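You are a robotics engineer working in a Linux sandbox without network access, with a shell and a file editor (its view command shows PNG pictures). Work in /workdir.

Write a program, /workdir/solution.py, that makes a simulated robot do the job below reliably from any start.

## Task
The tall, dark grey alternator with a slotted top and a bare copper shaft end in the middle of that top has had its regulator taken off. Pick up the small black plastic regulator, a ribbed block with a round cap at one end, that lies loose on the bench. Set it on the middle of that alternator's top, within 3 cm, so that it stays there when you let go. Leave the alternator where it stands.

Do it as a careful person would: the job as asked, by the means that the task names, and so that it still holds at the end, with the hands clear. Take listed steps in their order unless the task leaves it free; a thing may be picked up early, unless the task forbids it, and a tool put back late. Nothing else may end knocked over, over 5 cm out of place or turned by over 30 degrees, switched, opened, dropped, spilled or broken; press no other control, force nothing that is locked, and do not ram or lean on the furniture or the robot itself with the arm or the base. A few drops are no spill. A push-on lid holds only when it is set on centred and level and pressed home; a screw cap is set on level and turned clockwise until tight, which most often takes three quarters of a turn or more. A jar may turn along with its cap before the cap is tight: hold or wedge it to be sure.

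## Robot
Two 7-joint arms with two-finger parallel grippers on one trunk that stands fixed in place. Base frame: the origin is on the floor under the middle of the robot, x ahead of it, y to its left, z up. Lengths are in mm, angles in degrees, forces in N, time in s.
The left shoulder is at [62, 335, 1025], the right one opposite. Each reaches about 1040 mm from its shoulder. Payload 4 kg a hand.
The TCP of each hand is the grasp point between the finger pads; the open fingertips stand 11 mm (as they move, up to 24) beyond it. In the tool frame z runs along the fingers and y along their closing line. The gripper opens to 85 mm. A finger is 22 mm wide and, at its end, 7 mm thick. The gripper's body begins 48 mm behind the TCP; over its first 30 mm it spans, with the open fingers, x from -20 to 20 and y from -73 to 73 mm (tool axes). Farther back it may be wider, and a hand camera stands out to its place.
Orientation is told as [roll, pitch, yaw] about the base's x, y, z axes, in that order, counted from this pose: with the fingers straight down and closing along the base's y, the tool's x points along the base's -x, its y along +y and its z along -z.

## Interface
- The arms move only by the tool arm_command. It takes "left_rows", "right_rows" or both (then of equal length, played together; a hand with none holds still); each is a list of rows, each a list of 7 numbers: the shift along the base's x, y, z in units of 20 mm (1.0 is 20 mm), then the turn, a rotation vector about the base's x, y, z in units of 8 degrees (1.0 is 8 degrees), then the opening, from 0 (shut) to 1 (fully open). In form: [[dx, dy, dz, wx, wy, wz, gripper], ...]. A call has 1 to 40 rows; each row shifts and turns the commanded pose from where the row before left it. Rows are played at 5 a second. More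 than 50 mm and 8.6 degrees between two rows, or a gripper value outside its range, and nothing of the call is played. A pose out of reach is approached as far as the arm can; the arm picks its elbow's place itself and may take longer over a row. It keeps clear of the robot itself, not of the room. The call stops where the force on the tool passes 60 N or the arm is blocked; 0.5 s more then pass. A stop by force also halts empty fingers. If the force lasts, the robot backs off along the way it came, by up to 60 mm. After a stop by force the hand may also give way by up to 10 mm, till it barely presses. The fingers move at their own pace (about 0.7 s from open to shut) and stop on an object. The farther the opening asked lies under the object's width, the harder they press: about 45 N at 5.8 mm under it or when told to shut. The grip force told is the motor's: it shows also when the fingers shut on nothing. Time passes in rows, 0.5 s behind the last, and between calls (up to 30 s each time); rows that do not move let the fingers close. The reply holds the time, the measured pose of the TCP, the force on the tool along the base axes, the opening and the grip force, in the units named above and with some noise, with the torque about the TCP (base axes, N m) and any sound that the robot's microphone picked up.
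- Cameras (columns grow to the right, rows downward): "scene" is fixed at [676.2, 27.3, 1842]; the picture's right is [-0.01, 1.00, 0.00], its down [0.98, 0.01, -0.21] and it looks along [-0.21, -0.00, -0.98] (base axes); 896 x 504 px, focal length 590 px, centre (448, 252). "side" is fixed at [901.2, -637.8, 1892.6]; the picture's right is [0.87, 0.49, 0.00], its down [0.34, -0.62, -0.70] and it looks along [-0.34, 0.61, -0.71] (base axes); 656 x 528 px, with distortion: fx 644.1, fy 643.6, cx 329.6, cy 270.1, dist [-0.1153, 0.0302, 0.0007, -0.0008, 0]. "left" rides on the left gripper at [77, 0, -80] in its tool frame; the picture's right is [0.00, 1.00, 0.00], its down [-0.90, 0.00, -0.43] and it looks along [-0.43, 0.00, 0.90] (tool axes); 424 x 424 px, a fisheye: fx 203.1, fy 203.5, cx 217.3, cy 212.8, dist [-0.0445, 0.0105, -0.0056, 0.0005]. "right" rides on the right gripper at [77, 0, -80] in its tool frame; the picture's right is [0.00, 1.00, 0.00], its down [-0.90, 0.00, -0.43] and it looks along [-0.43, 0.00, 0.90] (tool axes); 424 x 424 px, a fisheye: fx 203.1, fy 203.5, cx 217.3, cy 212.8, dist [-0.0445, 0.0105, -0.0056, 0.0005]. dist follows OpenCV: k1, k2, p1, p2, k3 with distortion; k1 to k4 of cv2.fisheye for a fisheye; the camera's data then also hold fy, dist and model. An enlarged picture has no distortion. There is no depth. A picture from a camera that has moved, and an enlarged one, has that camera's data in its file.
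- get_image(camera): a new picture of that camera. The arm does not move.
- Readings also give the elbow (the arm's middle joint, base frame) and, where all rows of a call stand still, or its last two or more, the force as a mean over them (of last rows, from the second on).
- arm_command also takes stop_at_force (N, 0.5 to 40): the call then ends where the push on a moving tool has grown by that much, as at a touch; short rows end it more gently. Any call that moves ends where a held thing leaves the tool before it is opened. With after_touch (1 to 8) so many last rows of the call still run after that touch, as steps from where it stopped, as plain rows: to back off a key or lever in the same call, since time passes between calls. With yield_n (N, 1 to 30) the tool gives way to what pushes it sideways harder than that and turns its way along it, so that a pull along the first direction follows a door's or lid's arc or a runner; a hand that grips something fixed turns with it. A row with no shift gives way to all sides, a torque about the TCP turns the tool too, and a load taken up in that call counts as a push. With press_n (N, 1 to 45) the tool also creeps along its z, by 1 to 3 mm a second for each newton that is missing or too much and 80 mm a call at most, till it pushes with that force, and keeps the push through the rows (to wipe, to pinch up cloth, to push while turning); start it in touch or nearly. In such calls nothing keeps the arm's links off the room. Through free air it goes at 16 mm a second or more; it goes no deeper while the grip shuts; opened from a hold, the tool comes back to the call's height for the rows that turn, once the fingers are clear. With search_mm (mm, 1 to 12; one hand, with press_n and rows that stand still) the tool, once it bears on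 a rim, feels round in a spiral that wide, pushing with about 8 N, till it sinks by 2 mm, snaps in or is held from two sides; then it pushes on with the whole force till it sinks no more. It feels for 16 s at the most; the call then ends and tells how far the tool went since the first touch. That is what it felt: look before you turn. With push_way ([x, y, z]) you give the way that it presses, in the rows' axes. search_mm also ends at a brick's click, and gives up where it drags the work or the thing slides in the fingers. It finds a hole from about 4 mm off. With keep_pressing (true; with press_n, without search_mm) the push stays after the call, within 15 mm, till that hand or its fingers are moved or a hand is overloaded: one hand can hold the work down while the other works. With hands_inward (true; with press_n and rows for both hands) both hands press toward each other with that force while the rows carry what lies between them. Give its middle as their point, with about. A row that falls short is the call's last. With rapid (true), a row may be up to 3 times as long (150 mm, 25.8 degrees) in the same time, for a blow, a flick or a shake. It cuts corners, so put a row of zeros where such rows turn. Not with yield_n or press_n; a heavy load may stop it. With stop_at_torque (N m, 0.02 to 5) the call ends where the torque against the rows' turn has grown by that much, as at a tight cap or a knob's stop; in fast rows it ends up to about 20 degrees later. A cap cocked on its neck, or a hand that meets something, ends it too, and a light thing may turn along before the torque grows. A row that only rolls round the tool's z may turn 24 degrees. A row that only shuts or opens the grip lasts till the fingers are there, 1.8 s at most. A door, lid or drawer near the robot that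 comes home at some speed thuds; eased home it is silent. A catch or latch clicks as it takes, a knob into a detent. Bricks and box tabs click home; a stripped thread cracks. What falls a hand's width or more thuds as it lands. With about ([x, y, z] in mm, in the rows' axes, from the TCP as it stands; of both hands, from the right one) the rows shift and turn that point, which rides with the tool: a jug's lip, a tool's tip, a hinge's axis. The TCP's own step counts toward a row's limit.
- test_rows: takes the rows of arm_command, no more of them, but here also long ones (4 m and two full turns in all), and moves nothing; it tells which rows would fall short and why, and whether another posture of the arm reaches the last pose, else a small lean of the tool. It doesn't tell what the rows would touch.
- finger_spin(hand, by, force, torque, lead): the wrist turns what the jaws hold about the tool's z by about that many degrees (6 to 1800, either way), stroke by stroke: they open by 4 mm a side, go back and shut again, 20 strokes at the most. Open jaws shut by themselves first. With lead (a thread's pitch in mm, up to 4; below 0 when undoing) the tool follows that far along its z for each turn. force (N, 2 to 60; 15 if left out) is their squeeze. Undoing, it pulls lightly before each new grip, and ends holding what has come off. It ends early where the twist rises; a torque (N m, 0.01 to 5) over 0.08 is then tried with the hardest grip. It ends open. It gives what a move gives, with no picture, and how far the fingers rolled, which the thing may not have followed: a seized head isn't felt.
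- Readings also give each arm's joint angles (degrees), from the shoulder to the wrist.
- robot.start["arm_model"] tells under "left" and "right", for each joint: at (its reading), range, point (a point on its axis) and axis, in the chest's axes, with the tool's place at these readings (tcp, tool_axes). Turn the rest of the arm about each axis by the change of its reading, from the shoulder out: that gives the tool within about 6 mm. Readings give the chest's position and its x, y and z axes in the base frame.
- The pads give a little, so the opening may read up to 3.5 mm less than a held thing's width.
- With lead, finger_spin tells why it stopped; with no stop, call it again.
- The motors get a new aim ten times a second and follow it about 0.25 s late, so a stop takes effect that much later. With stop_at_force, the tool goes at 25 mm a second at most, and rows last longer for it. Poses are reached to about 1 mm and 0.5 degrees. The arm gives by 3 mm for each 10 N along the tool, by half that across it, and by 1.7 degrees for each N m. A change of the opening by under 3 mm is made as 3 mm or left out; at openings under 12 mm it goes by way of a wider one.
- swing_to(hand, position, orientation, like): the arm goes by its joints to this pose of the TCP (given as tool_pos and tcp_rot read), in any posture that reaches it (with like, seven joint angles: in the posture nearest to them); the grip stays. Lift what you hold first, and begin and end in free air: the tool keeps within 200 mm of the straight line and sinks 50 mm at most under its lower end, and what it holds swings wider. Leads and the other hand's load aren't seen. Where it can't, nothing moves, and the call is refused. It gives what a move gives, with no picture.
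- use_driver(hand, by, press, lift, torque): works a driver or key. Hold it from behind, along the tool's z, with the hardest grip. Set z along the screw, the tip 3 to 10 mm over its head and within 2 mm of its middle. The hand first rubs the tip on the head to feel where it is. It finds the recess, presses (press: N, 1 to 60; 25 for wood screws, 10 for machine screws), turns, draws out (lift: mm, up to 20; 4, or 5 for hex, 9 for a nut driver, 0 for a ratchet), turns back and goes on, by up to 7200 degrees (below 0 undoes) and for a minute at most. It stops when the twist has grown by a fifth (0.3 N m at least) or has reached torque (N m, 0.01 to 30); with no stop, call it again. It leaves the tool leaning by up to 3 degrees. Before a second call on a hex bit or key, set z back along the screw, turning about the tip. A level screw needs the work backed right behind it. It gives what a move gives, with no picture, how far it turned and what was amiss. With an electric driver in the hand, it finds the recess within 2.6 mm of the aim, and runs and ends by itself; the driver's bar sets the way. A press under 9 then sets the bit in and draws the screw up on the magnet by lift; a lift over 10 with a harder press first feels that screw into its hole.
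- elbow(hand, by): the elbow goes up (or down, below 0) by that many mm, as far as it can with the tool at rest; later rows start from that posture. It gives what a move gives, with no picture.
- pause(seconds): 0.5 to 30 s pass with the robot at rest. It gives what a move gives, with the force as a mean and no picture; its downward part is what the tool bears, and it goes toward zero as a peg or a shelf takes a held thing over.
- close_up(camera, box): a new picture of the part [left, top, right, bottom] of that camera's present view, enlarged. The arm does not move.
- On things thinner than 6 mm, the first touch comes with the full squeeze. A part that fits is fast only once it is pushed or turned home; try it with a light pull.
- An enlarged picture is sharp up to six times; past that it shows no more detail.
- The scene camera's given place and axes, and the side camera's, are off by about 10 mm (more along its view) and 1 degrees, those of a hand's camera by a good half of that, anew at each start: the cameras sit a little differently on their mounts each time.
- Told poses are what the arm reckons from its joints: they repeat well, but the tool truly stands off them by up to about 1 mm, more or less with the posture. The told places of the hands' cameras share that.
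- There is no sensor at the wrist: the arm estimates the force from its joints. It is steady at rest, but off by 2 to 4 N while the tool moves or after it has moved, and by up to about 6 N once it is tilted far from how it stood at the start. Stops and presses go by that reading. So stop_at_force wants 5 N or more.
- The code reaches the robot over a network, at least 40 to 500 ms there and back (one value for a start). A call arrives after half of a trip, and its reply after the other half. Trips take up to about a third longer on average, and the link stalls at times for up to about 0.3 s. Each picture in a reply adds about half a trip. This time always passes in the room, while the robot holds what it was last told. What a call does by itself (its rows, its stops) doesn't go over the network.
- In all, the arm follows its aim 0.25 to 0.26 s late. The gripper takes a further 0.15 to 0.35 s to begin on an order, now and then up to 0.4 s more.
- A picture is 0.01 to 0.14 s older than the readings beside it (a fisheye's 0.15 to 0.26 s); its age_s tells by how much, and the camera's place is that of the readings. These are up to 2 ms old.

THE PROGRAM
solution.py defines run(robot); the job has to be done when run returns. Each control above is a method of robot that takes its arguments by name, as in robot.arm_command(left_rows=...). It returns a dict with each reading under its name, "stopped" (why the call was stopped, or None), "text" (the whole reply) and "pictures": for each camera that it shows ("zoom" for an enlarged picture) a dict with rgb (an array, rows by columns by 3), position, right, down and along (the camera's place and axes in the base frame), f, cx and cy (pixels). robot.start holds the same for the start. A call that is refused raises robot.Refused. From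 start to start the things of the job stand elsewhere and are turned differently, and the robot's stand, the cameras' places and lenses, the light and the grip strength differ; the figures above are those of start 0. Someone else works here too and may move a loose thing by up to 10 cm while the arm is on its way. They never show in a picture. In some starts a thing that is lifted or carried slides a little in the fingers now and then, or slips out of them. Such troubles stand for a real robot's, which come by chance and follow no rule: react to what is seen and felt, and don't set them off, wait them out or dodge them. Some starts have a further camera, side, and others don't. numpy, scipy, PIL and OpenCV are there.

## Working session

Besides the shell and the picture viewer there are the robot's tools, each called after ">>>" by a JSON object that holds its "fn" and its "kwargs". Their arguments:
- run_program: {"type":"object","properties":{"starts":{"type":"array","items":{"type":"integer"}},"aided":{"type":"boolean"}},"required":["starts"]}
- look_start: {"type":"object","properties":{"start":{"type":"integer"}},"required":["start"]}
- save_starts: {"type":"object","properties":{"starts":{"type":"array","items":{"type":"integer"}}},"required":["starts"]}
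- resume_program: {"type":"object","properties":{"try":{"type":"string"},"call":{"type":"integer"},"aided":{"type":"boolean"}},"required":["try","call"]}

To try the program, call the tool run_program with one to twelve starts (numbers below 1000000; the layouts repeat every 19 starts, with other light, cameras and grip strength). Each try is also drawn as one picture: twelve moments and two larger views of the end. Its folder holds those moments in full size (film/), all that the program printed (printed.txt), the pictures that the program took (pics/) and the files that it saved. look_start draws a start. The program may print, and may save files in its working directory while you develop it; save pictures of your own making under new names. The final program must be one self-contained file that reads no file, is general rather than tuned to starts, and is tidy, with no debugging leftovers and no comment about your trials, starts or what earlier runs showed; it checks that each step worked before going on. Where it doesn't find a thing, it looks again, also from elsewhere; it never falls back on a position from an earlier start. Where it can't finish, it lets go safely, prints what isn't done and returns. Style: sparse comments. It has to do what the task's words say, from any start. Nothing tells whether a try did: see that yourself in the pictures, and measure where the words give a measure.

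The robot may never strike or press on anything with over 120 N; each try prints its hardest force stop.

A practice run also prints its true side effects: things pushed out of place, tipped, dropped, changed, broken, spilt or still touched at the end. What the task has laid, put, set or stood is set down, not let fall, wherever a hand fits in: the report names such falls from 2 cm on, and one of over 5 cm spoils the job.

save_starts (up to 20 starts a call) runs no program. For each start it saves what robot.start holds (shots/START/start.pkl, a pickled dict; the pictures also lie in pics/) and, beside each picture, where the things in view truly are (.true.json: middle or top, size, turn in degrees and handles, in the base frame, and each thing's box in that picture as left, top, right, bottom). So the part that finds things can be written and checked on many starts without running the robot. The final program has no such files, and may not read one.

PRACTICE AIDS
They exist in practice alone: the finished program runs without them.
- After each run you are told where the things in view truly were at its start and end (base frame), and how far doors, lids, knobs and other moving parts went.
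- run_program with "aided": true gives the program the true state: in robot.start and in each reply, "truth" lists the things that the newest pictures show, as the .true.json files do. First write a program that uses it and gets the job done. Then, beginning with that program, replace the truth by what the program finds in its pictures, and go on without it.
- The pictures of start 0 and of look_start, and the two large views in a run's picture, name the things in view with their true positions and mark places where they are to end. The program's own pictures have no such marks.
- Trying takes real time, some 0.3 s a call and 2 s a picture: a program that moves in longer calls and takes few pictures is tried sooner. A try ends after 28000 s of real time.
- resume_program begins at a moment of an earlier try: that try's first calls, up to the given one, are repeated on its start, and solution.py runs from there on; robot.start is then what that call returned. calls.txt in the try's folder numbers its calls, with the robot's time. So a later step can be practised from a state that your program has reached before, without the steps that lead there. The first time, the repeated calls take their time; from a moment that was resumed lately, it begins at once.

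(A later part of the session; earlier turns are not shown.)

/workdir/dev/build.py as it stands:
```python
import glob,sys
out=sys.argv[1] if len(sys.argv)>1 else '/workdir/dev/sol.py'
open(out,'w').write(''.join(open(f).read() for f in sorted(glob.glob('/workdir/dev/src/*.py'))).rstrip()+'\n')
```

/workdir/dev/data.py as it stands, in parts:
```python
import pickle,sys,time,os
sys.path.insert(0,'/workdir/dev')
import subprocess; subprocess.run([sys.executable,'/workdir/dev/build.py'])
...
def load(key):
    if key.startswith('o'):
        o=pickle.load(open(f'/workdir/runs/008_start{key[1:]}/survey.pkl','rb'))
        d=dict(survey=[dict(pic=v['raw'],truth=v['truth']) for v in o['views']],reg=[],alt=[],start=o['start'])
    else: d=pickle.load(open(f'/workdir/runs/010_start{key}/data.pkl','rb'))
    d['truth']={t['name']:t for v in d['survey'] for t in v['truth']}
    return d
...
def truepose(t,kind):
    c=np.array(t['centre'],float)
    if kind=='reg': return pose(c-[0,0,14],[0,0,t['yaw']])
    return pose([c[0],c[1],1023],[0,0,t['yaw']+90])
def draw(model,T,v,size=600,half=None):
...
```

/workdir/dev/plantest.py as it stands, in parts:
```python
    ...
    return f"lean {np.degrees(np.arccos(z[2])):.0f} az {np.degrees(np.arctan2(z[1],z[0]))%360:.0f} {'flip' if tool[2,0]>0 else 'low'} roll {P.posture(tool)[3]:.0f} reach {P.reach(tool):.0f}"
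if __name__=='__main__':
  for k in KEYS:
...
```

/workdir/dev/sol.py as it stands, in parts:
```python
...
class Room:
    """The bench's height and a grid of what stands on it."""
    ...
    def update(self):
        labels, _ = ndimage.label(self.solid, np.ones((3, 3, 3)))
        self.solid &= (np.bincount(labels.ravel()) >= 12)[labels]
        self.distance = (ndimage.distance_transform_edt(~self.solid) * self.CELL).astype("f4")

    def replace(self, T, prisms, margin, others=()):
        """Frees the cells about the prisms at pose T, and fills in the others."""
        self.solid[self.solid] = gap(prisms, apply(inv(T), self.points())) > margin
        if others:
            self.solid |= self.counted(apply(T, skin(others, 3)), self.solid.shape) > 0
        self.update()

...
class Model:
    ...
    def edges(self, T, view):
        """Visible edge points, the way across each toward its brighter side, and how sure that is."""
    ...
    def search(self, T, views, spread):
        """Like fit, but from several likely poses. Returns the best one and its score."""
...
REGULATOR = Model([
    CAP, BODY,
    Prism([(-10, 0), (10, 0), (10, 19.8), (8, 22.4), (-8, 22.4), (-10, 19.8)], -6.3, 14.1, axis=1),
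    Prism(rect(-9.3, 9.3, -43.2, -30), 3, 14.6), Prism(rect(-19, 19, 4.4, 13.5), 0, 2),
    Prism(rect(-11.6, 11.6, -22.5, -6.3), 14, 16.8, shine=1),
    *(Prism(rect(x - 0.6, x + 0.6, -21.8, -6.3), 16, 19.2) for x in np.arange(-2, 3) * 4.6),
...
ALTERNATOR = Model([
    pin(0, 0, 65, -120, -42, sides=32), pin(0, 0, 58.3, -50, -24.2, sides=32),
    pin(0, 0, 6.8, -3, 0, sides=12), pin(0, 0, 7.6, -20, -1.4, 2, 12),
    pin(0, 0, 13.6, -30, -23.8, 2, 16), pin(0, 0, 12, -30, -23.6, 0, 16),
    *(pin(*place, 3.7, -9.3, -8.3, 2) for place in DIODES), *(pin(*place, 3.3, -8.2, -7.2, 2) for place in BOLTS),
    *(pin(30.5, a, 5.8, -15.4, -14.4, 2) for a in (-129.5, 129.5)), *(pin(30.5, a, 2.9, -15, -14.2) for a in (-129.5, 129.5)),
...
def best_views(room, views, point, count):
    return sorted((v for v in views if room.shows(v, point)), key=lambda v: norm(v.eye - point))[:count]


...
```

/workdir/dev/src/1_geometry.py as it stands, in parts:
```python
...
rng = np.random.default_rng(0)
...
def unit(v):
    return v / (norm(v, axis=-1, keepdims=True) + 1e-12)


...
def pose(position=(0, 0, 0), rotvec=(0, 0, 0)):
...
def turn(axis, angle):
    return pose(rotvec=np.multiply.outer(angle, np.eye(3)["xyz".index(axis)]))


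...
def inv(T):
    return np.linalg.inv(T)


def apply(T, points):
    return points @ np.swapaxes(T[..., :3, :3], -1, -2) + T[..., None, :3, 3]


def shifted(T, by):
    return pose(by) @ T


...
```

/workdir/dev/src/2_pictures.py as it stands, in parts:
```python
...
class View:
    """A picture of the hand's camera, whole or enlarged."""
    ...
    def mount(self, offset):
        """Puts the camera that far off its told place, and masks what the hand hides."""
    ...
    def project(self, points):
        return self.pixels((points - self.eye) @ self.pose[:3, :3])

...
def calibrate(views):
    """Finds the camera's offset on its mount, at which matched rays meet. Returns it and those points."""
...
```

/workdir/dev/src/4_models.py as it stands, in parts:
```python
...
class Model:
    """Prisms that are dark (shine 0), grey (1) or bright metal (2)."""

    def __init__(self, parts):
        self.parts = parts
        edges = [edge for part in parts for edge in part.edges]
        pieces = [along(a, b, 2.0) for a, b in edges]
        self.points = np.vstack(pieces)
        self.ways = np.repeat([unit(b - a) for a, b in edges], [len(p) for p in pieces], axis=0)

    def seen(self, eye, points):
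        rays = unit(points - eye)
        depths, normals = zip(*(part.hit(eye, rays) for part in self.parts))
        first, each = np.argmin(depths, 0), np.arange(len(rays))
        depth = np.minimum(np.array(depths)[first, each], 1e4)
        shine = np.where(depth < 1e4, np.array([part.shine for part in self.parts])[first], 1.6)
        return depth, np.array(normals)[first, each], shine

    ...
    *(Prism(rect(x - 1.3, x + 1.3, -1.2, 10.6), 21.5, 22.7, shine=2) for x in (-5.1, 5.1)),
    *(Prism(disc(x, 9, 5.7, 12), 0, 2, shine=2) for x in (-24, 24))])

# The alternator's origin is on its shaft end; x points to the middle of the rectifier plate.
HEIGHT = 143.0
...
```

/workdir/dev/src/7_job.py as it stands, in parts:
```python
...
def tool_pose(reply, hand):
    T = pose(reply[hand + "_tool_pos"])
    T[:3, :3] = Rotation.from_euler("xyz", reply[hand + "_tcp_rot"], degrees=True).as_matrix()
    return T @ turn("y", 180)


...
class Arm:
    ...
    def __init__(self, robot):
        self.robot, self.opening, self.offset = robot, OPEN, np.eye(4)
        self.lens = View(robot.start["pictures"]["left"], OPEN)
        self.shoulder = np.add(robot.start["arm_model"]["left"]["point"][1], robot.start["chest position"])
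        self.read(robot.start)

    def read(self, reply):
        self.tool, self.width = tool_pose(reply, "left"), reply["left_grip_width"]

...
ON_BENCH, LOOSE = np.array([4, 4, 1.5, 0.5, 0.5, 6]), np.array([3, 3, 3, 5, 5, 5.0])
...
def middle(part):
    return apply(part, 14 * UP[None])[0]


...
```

```bash
cd /workdir; cat > dev/looks.py <<'E'
import sys; sys.path.insert(0,'/workdir/dev')
from data import *
def looks(run):
    d=pickle.load(open(f'/workdir/runs/{run}/data.pkl','rb')); out=[]
    for n,isreg,T0,(T,score),width,offset in d['looks']:
        r=d['calls'][n-1][2]
        out.append(dict(n=n,reg=isreg,T0=T0,T=T,score=score,view=View(r['pictures']['zoom'],width,None,offset),truth={t['name']:t for t in r.get('truth',[])}))
    return out
def tile(ims,cols=4):
    ims=list(ims)+[np.zeros_like(ims[0])]*(-len(ims)%cols)
    return np.vstack([np.hstack(ims[i:i+cols]) for i in range(0,len(ims),cols)])
if __name__=='__main__':
    ims=[]
    for a in sys.argv[1:]:
        run,ns=a.split(':'); L=looks(run)
        for n in map(int,ns.split(',')):
            l=[x for x in L if x['n']==n]; v=l[0]['view']; S=380
            im=draw(REGULATOR,l[0]['T'],v,S)
            if len(l)>1 and not l[-1]['reg']:
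                p,_,s=ALTERNATOR.edges(l[-1]['T'],v)
                for u,w in v.project(apply(l[-1]['T'],p))*S/424: cv2.circle(im,(int(u),int(w)),1,(0,0,255),-1)
            cv2.putText(im,f"{run[4:]} #{n} "+' '.join(f"{x['score']:.2f}" for x in l),(4,14),0,0.5,(0,255,255),1); ims.append(im)
    cv2.imwrite('/workdir/pics/a.png',tile(ims))
E
grep -h -B1 'search (.*reg' runs/015_start{2,5,9,3}/log.txt | grep zoom | cut -d' ' -f1 | tr '\n' ' '; python3 dev/looks.py 015_start2:92,98 015_start5:51 015_start9:50,58 015_start3:109,114,117
```

```text
#43 #88 #92 #98 #43 #46 #51 #94 #42 #45 #50 #53 #58 #42 #45 #94 #97 #103 #106 #109 #114 #117 
```

View /workdir/pics/a.png

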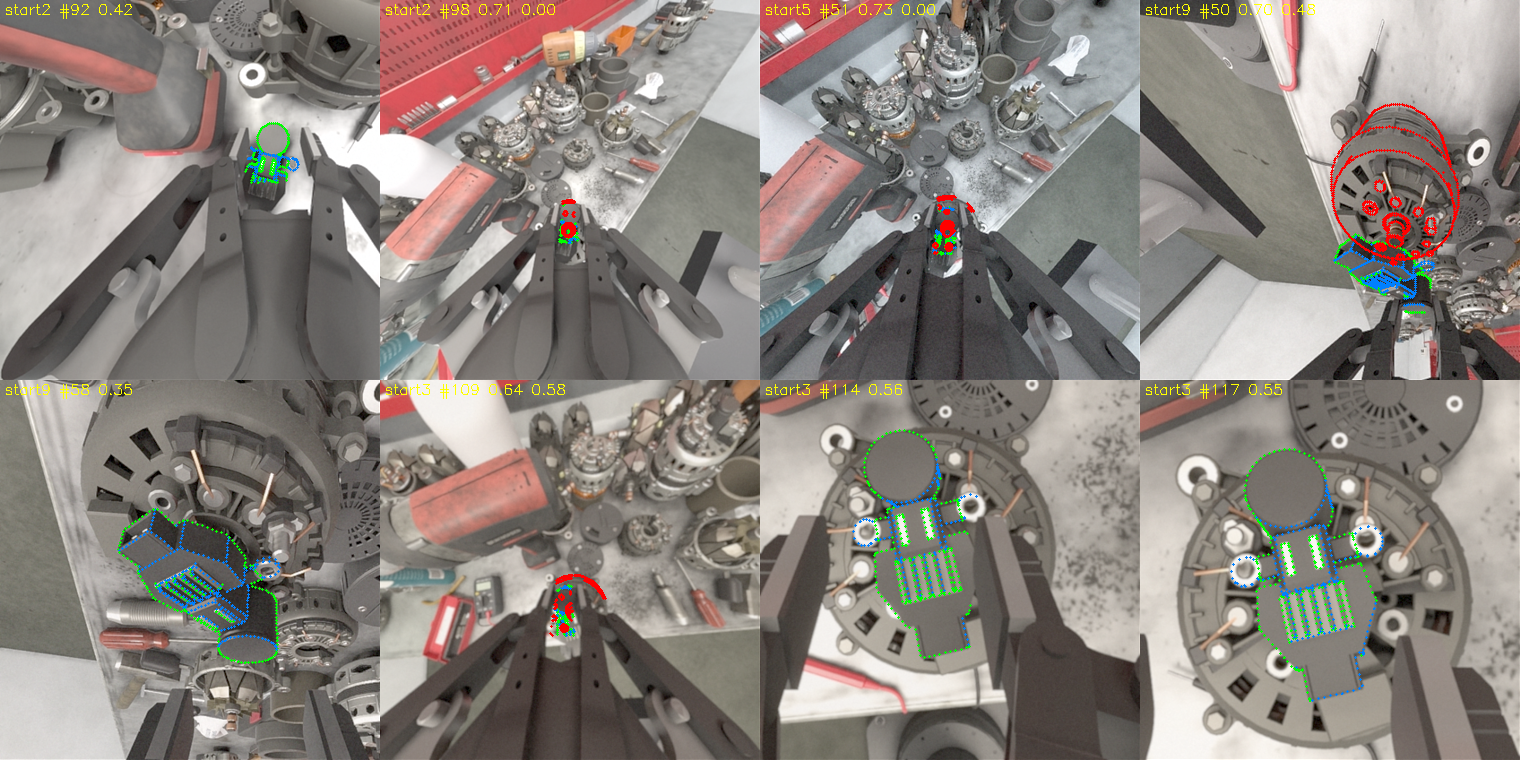

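```bash
cd /workdir; cat >> dev/data.py <<'E'
def surveys(run):
    """every survey of a debug run, calibrated, with its room"""
    f=f'/workdir/dev/sv_{run}.pkl'
    d=pickle.load(open(f'/workdir/runs/{run}/data.pkl','rb'))
    raw=[(n,r) for n,(name,k,r) in enumerate(d['calls']) if name=='get_image']
    cache=pickle.load(open(f,'rb')) if os.path.exists(f) else {}
    def get(i):
        part=raw[12*i:12*i+12]
        views=[View(r['pictures']['left'],d['calls'][n-1][2]['left_grip_width']) for n,r in part]
        if i not in cache:
            m,pts=calibrate(views); r=Room(views,pts[:,2]); r.distance=None; r.solid=np.packbits(r.solid)
            cache[i]=([inv(v.told)@v.pose for v in views],r); pickle.dump(cache,open(f,'wb'))
        offs,r0=cache[i]
        import copy; r=copy.copy(r0); r.solid=np.unpackbits(r0.solid).astype(bool).reshape(190,290,80); r.update()
        for v,o in zip(views,offs): v.mount(o)
        return dict(views=views,room=r,truth={t['name']:t for n,x in part for t in x.get('truth',[])})
    return get,len(raw)//12
E
cat > /tmp/t.py <<'E'
import sys; sys.path.insert(0,'/workdir/dev')
from looks import *
ims=[]
for run,i in (('015_start6',1),('015_start9',1),('015_start11',1),('013_start8',1)):
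    s=surveys(run)[0](i); A=truepose(s['truth']['dirty alternator'],'alt'); t=s['truth']['spare regulator']
    near=best_views(s['room'],s['views'],A[:3,3],6)
    T,sc=ALTERNATOR.search(A,near,np.array([2,2,1,.01,.01,1.5])); print(run,len(near),round(sc,2),T[:3,3]-A[:3,3],[round(ALTERNATOR.search(shifted(A,d),near,np.array([2,2,1,.01,.01,1.5]))[1],2) for d in ([20,0,0],[0,30,0],[-50,30,0])])
    R=truepose(t,'reg')
    if t['tilt']>90: R=pose(t['centre'],[0,0,t['yaw']+180])@turn('x',-13)@turn('y',180)@pose([0,0,-14])
    near=best_views(s['room'],s['views'],middle(R),4)
    T,sc=REGULATOR.search(R,near,np.array([3,3,3,5,5,5.])); print('   reg',round(sc,2),middle(T),t)
    ims+=[draw(REGULATOR,T,v,380,75) for v in near[:2]]
cv2.imwrite('pics/a.png',tile(ims))
# stable poses
P=np.vstack([p.corners for p in REGULATOR.parts]); H=ConvexHull(P); com=np.array([0,-2,9.5])
from collections import defaultdict
N=unit(rng.normal(size=(3000,3))); 
for it in range(600):
    h=((P-com)@N.T); k=h.argmax(0); g=P[k]-com; g=g-N*(g*N).sum(1,keepdims=True); N=unit(N-0.0004*g*(1 if it<500 else .2))
c=defaultdict(int)
for n in N: c[tuple((n*10).round()/10+0)]+=1
for n,k in sorted(c.items(),key=lambda x:-x[1])[:14]: print(np.array(n),k/30,((P-com)@unit(np.array(n))).max().round(1))
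E
time python3 /tmp/t.py
```

```text
015_start6 6 0.29 [ 0.61 -0.45  0.69] [0.1, 0.08, 0.02]
   reg 0.29 [ 724.91  -57.34 1036.51] {'name': 'spare regulator', 'centre': [726.0, -57.0, 1037.0], 'size': [61.0, 87.0, 28.0], 'yaw': 71.0, 'tilt': 0, 'foot_top_z': [1023.0, 1051.0]}
015_start9 6 0.34 [1.01 0.2  0.17] [0.08, 0.06, 0.06]
   reg 0.36 [ 679.38  -58.47 1036.48] {'name': 'spare regulator', 'centre': [680.0, -59.0, 1037.0], 'size': [61.0, 87.0, 28.0], 'yaw': -129.0, 'tilt': 0, 'foot_top_z': [1023.0, 1051.0]}
015_start11 6 0.26 [-0.16 -0.73  1.43] [0.06, 0.03, 0.04]
   reg 0.24 [ 724.22   -6.93 1037.58] {'name': 'spare regulator', 'centre': [726.0, -7.0, 1037.0], 'size': [61.0, 87.0, 28.0], 'yaw': 59.0, 'tilt': 0, 'foot_top_z': [1023.0, 1051.0]}
013_start8 6 0.43 [-0.25  0.18  0.28] [0.08, 0.11, 0.05]
   reg 0.64 [743.54  54.1  889.76] {'name': 'spare regulator', 'centre': [745.0, 54.0, 890.0], 'size': [61.0, 87.0, 28.0], 'yaw': 134.0, 'tilt': 167, 'foot_top_z': [867.0, 913.0]}
[ 0.  -0.2  1. ] 36.233333333333334 15.0
[ 0.  0. -1.] 36.13333333333333 9.5
[ 0.9 -0.3  0. ] 4.966666666666667 24.9
[-0.9 -0.3  0. ] 4.8 24.9
[ 0.4 -0.2  0.9] 1.8333333333333333 16.9
[-0.4 -0.2  0.9] 1.8 16.9
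[-0.1 -0.2  1. ] 1.7333333333333334 15.2
[ 0.1 -0.2  1. ] 1.3333333333333333 15.2
[ 0.3 -0.2  0.9] 1.0666666666666667 16.2
[ 0.7 -0.1  0.7] 0.9 20.2
[-0.3 -0.2  0.9] 0.8666666666666667 16.2
[ 0. -1.  0.] 0.8333333333333334 41.2
[-0.2 -0.2  1. ] 0.7 15.8
[-0.7 -0.1  0.7] 0.7 20.2
real	3m12.443s
user	3m38.451s
sys	0m15.698s
```

View /workdir/pics/a.png

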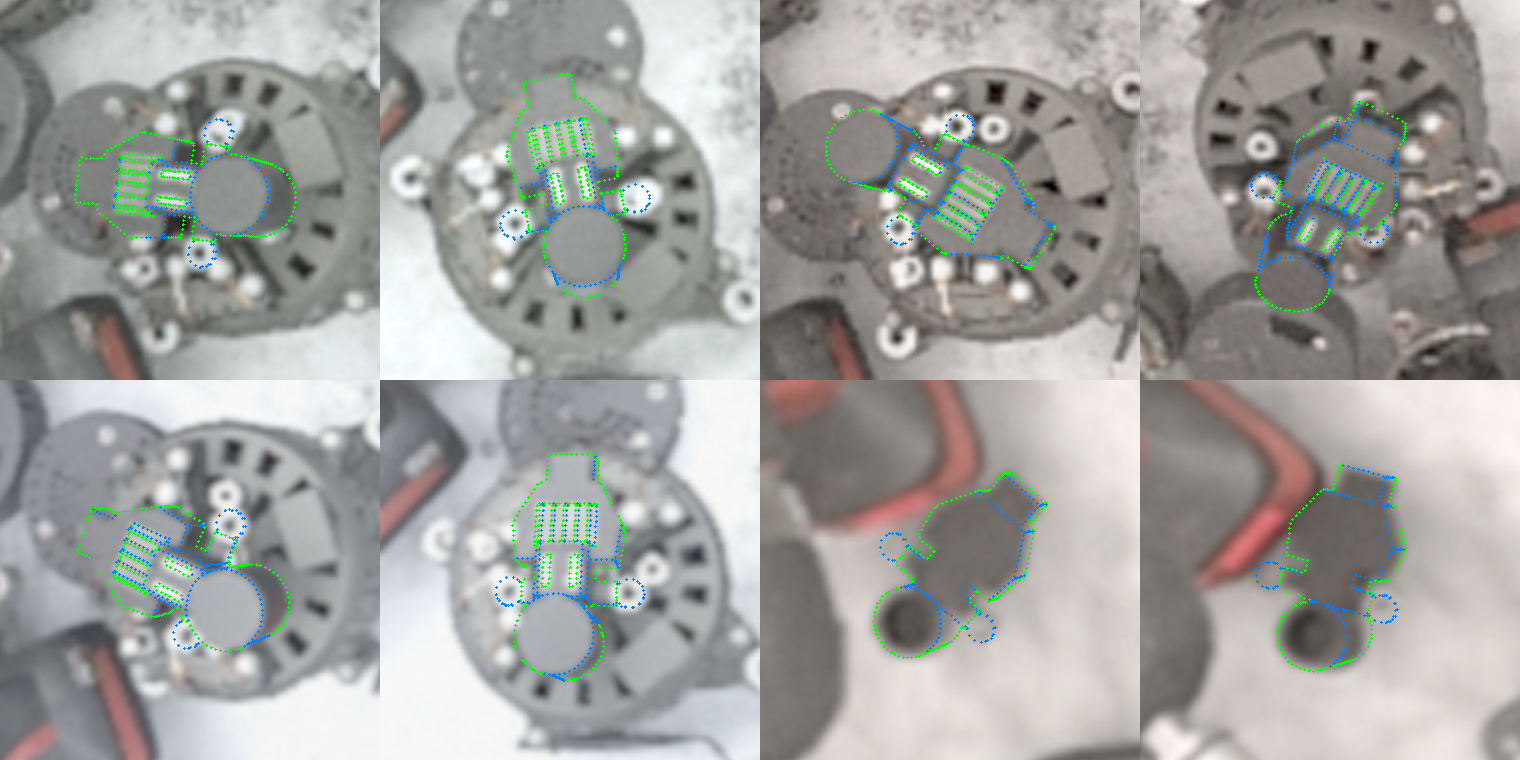

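```bash
cd /workdir; python3 - <<'E'
p='dev/src/4_models.py'
s=open(p).read()
s=s.replace('''    """Prisms that are dark (shine 0), grey (1) or bright metal (2)."""

    def __init__(self, parts):
        self.parts = parts
''','''    """Prisms that are dark (shine 0), grey (1) or bright metal (2), before a ground of a given shine."""

    def __init__(self, parts, ground=1.6):
        self.parts, self.ground = parts, ground
''')
s=s.replace("self.parts])[first], 1.6)","self.parts])[first], self.ground)")
s=s.replace('''for x in (-24, 24))])
''','''for x in (-24, 24))])
REGULATOR_ON_DARK = Model(REGULATOR.parts, 0.3)
''')
open(p,'w').write(s)
E
cat > /tmp/t.py <<'E'
import sys; sys.path.insert(0,'/workdir/dev')
from looks import *
for run in ['013_start1']+[f'015_start{k}' for k in (2,3,4,5,6,9,10,11)]:
    for l in looks(run):
        t=l['truth'].get('spare regulator')
        if not l['reg'] or not t or t['centre'][2]<1000: continue
        v=l['view']; out=[]
        for M in (REGULATOR,REGULATOR_ON_DARK):
            T,s=M.search(l['T0'],[v],LOOSE); f=max(M.search(l['T0']@pose(d[:3],d[3:]),[v],LOOSE)[1] for d in np.array([[20,0,0,0,0,0],[0,20,0,0,0,0],[0,0,0,0,0,90],[0,0,0,0,0,180.]]))
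            out.append(f"{s:.2f} false {f:.2f} n {M.edges(T,v)[2].sum():3d} err {(middle(T)-t['centre']).round(1)} tilt {np.degrees(np.arccos(T[2,2])):.0f}")
        print(run[4:],l['n'],f"f{v.focal[0]:.0f}",t['tilt'],' | '.join(out))
E
time python3 /tmp/t.py
```

```text
start1 50 f247 0 0.62 false 0.24 n 298 err [-1.7 -0.6  1.4] tilt 0 | 0.83 false 0.32 n 196 err [-1.8 -0.5  0.9] tilt 1
start1 53 f214 0 0.61 false 0.24 n 296 err [-2.4 -0.7  1.7] tilt 1 | 0.83 false 0.32 n 196 err [-2.4 -0.6  1.5] tilt 1
start1 58 f490 0 0.49 false 0.21 n 332 err [-2.2 -1.   2. ] tilt 1 | 0.83 false 0.27 n 215 err [-2.1 -1.   1.2] tilt 2
start1 61 f750 0 0.48 false 0.20 n 308 err [-1.9 -1.1  2.1] tilt 1 | 0.87 false 0.24 n 204 err [-1.3 -1.1  0. ] tilt 2
start2 98 f99 3 0.67 false 0.34 n 101 err [-2.7  0.3  0.8] tilt 2 | 0.77 false 0.58 n  68 err [-2.7  0.6 -1.3] tilt 1
start3 103 f144 5 0.57 false 0.37 n 104 err [-1.8 -0.2 -1.3] tilt 4 | 0.55 false 0.20 n  71 err [-1.8 -0.  -2.2] tilt 2
start3 106 f99 3 0.67 false 0.36 n  82 err [-1.6 -0.7  0.3] tilt 4 | 0.64 false 0.26 n  47 err [-0.9 -0.9  0.9] tilt 1
start3 109 f99 6 0.64 false 0.22 n  75 err [-1.8 -1.7  2.1] tilt 1 | 0.69 false 0.25 n  49 err [-1.7 -1.9  2.1] tilt 1
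start3 114 f453 11 0.53 false 0.18 n 280 err [-1.1  0.1  0.6] tilt 8 | 0.79 false 0.35 n 187 err [-1.  -0.1  1.3] tilt 8
start3 117 f750 11 0.55 false 0.19 n 307 err [-1.   0.4  0.1] tilt 9 | 0.83 false 0.33 n 194 err [-1.   0.4  0.1] tilt 9
start4 53 f286 2 0.51 false 0.23 n 306 err [-0.8 -0.7  0.4] tilt 1 | 0.89 false 0.34 n 193 err [-0.7 -0.7  0.2] tilt 1
start4 56 f258 1 0.53 false 0.24 n 302 err [-0.8  0.1  0.5] tilt 0 | 0.88 false 0.34 n 194 err [-0.7  0.   0.1] tilt 0
start4 61 f496 0 0.49 false 0.21 n 337 err [-0.2 -0.6  0.8] tilt 1 | 0.87 false 0.25 n 207 err [-0.4 -0.5  0.8] tilt 1
start4 64 f758 0 0.52 false 0.20 n 336 err [-0.1 -0.5  0.7] tilt 1 | 0.88 false 0.28 n 208 err [-0.1 -0.5  0.4] tilt 1
start5 51 f99 1 0.71 false 0.31 n  81 err [-0.3 -0.1  2.4] tilt 4 | 0.65 false 0.18 n  71 err [-0.6 -0.8  2.5] tilt 1
start5 94 f99 27 0.44 false 0.16 n  93 err [-1.5 -1.5 16.5] tilt 4 | 0.44 false 0.24 n  73 err [-3.2  0.7 10.9] tilt 4
start6 51 f275 2 0.58 false 0.25 n 290 err [-1.7 -0.7  0.8] tilt 1 | 0.83 false 0.36 n 212 err [-1.8 -0.6  0.7] tilt 3
start6 54 f247 1 0.60 false 0.28 n 304 err [-1.5  0.3  0.6] tilt 1 | 0.84 false 0.26 n 219 err [-1.6  0.3  0.1] tilt 1
start6 59 f467 0 0.51 false 0.29 n 366 err [-2.  -0.6  1. ] tilt 1 | 0.80 false 0.31 n 223 err [-2.  -0.4  0.4] tilt 0
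start9 50 f143 1 0.70 false 0.37 n 125 err [1.5 1.4 0.7] tilt 1 | 0.74 false 0.30 n  32 err [1.5 1.4 0.6] tilt 2
start9 53 f135 0 0.66 false 0.34 n 126 err [0.8 0.5 1.5] tilt 1 | 0.77 false 0.27 n  32 err [0.9 0.7 1.7] tilt 0
start9 58 f376 0 0.35 false 0.27 n 203 err [0.8 0.2 0.2] tilt 1 | 0.65 false 0.34 n  72 err [ 0.8 -0.3 -0.1] tilt 1
start10 52 f292 1 0.58 false 0.24 n 301 err [-1.  -1.2 -0.4] tilt 2 | 0.88 false 0.30 n 212 err [-1.1 -1.1 -0.1] tilt 1
start10 55 f257 3 0.57 false 0.26 n 299 err [-1.5 -1.7 -0. ] tilt 2 | 0.88 false 0.35 n 203 err [-1.6 -1.6 -0.5] tilt 2
start10 60 f490 0 0.50 false 0.26 n 269 err [-1.4 -0.5 -0.7] tilt 1 | 0.87 false 0.29 n 175 err [-1.7 -0.3 -0.2] tilt 0
start10 63 f754 0 0.50 false 0.17 n 292 err [-1.2 -0.6 -0.8] tilt 1 | 0.87 false 0.30 n 172 err [-1.2 -0.5 -1. ] tilt 0
start11 51 f264 1 0.64 false 0.20 n 298 err [-2.2 -0.7  0.2] tilt 0 | 0.77 false 0.35 n 207 err [-2.2 -0.7 -0.1] tilt 0
start11 54 f231 1 0.57 false 0.26 n 297 err [-1.6 -1.2  0.2] tilt 0 | 0.77 false 0.27 n 196 err [-1.7 -1.2 -0. ] tilt 0
start11 59 f461 0 0.57 false 0.20 n 335 err [-1.8 -0.4  0.7] tilt 2 | 0.82 false 0.25 n 227 err [-1.8 -0.2  0.9] tilt 1
real	1m7.620s
user	1m7.570s
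sys	0m0.745s
```

```bash
cd /workdir; cat > dev/inhand.py <<'E'
import sys; sys.path.insert(0,'/workdir/dev')
from data import *
for run in sys.argv[1:]:
    d=pickle.load(open(f'/workdir/runs/{run}/data.pkl','rb')); print('==',run); last=None
    for n,(name,k,r) in enumerate(d['calls']):
        t=[t for t in r.get('truth',[]) if t['name']=='spare regulator']
        if name=='arm_command' and t and 20<r['left_grip_width']<46 and r['left_grasp_force']>8:
            t=t[0]; T=tool_pose(r,'left'); p=apply(inv(T),np.array([t['centre']]))[0]
            yaw=(t['yaw']-np.degrees(np.arctan2(T[1,1],T[0,1]))+90)%180-90
            key=np.r_[p,yaw/1.5,t['tilt']/2]
            if last is None or np.abs(key-last).max()>1.8:
                print(f"#{n+1} {r['clock']}s z {T[2,3]:.0f} lean {np.degrees(np.arccos(-T[2,2])):.0f} in {p.round()} relyaw {yaw:.0f} tilt {t['tilt']} w {r['left_grip_width']} f {r['left_grasp_force']}"); last=key
E
python3 dev/inhand.py 015_start{5,2,3,4,6,9,10,11}
```

```text
== 015_start5
#47 104.2s z 911 lean 33 in [-31.  -2.  -0.] relyaw -4 tilt 0 w 28.9 f 43.6
#48 105.6s z 926 lean 33 in [-32.  -3.  -1.] relyaw -7 tilt 0 w 28.9 f 43.7
#49 119.4s z 1082 lean 33 in [-33.  -5.  -2.] relyaw -12 tilt 1 w 27.9 f 43.8
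#53 135.8s z 1207 lean 28 in [-32.  -6.  -1.] relyaw -7 tilt 55 w 27.9 f 43.6
#54 138.9s z 1226 lean 28 in [-32.  -7.  -1.] relyaw -6 tilt 60 w 27.9 f 43.8
#61 147.7s z 1221 lean 20 in [-33.  -8.   1.] relyaw -11 tilt 48 w 27.9 f 43.9
#64 151.1s z 1214 lean 33 in [-33.  -8.   1.] relyaw -8 tilt 60 w 27.9 f 43.8
#67 155.9s z 1233 lean 25 in [-32.  -8.   1.] relyaw -12 tilt 45 w 27.9 f 43.7
#70 159.3s z 1213 lean 25 in [-33.  -8.   3.] relyaw -16 tilt 31 w 27.9 f 43.4
#73 163.9s z 1230 lean 12 in [-33.  -8.   3.] relyaw -16 tilt 17 w 27.9 f 44.2
#76 168.6s z 1211 lean 32 in [-34.  -7.   3.] relyaw -16 tilt 8 w 27.9 f 44.2
#88 183.5s z 1221 lean 20 in [-35.  -8.   3.] relyaw -17 tilt 27 w 27.9 f 43.8
#91 229.2s z 1089 lean 34 in [-37.  -7.  12.] relyaw -16 tilt 26 w 27.9 f 43.8
#96 250.0s z 932 lean 33 in [-35.  -8.  10.] relyaw -16 tilt 20 w 27.9 f 43.4
#97 251.2s z 924 lean 33 in [-34.  -8.   5.] relyaw -16 tilt 13 w 27.9 f 43.7
#98 253.3s z 913 lean 33 in [-31.  -8.   1.] relyaw -17 tilt 2 w 27.9 f 44.1
== 015_start2
#93 206.8s z 915 lean 43 in [-27.  -7.   2.] relyaw -15 tilt 2 w 28.0 f 34.6
== 015_start3
#46 106.3s z 917 lean 30 in [-31.  11.   8.] relyaw 22 tilt 4 w 28.8 f 36.4
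#98 242.8s z 914 lean 28 in [-32.   8.   3.] relyaw 16 tilt 5 w 28.0 f 36.5
#100 258.4s z 1106 lean 22 in [-32.   8.   4.] relyaw 16 tilt 9 w 28.0 f 37.0
#101 263.5s z 1085 lean 28 in [-32.   8.   3.] relyaw 16 tilt 5 w 28.0 f 37.0
== 015_start4
#48 106.0s z 912 lean 35 in [15.  2. 32.] relyaw -4 tilt 1 w 29.2 f 21.3
#50 118.7s z 1062 lean 31 in [15.  2. 32.] relyaw -3 tilt 5 w 28.8 f 21.0
#54 129.2s z 1068 lean 34 in [15.  1. 32.] relyaw -3 tilt 1 w 28.8 f 21.6
== 015_start6
#47 108.5s z 912 lean 21 in [23. -1. 27.] relyaw 4 tilt 0 w 28.8 f 45.5
#49 125.9s z 1083 lean 21 in [23. -3. 29.] relyaw 7 tilt 2 w 28.8 f 45.4
== 015_start9
#46 107.5s z 916 lean 36 in [ 31. -17.   6.] relyaw 35 tilt 0 w 28.8 f 29.7
== 015_start10
#47 99.5s z 914 lean 30 in [23.  8. 36.] relyaw -17 tilt 0 w 28.5 f 32.5
#49 116.0s z 1100 lean 24 in [24.  9. 36.] relyaw -17 tilt 7 w 28.5 f 33.0
#50 122.0s z 1085 lean 31 in [23.  9. 36.] relyaw -18 tilt 1 w 28.5 f 32.6
== 015_start11
#47 99.7s z 910 lean 18 in [20.  4. 23.] relyaw -8 tilt 0 w 28.7 f 28.5
```

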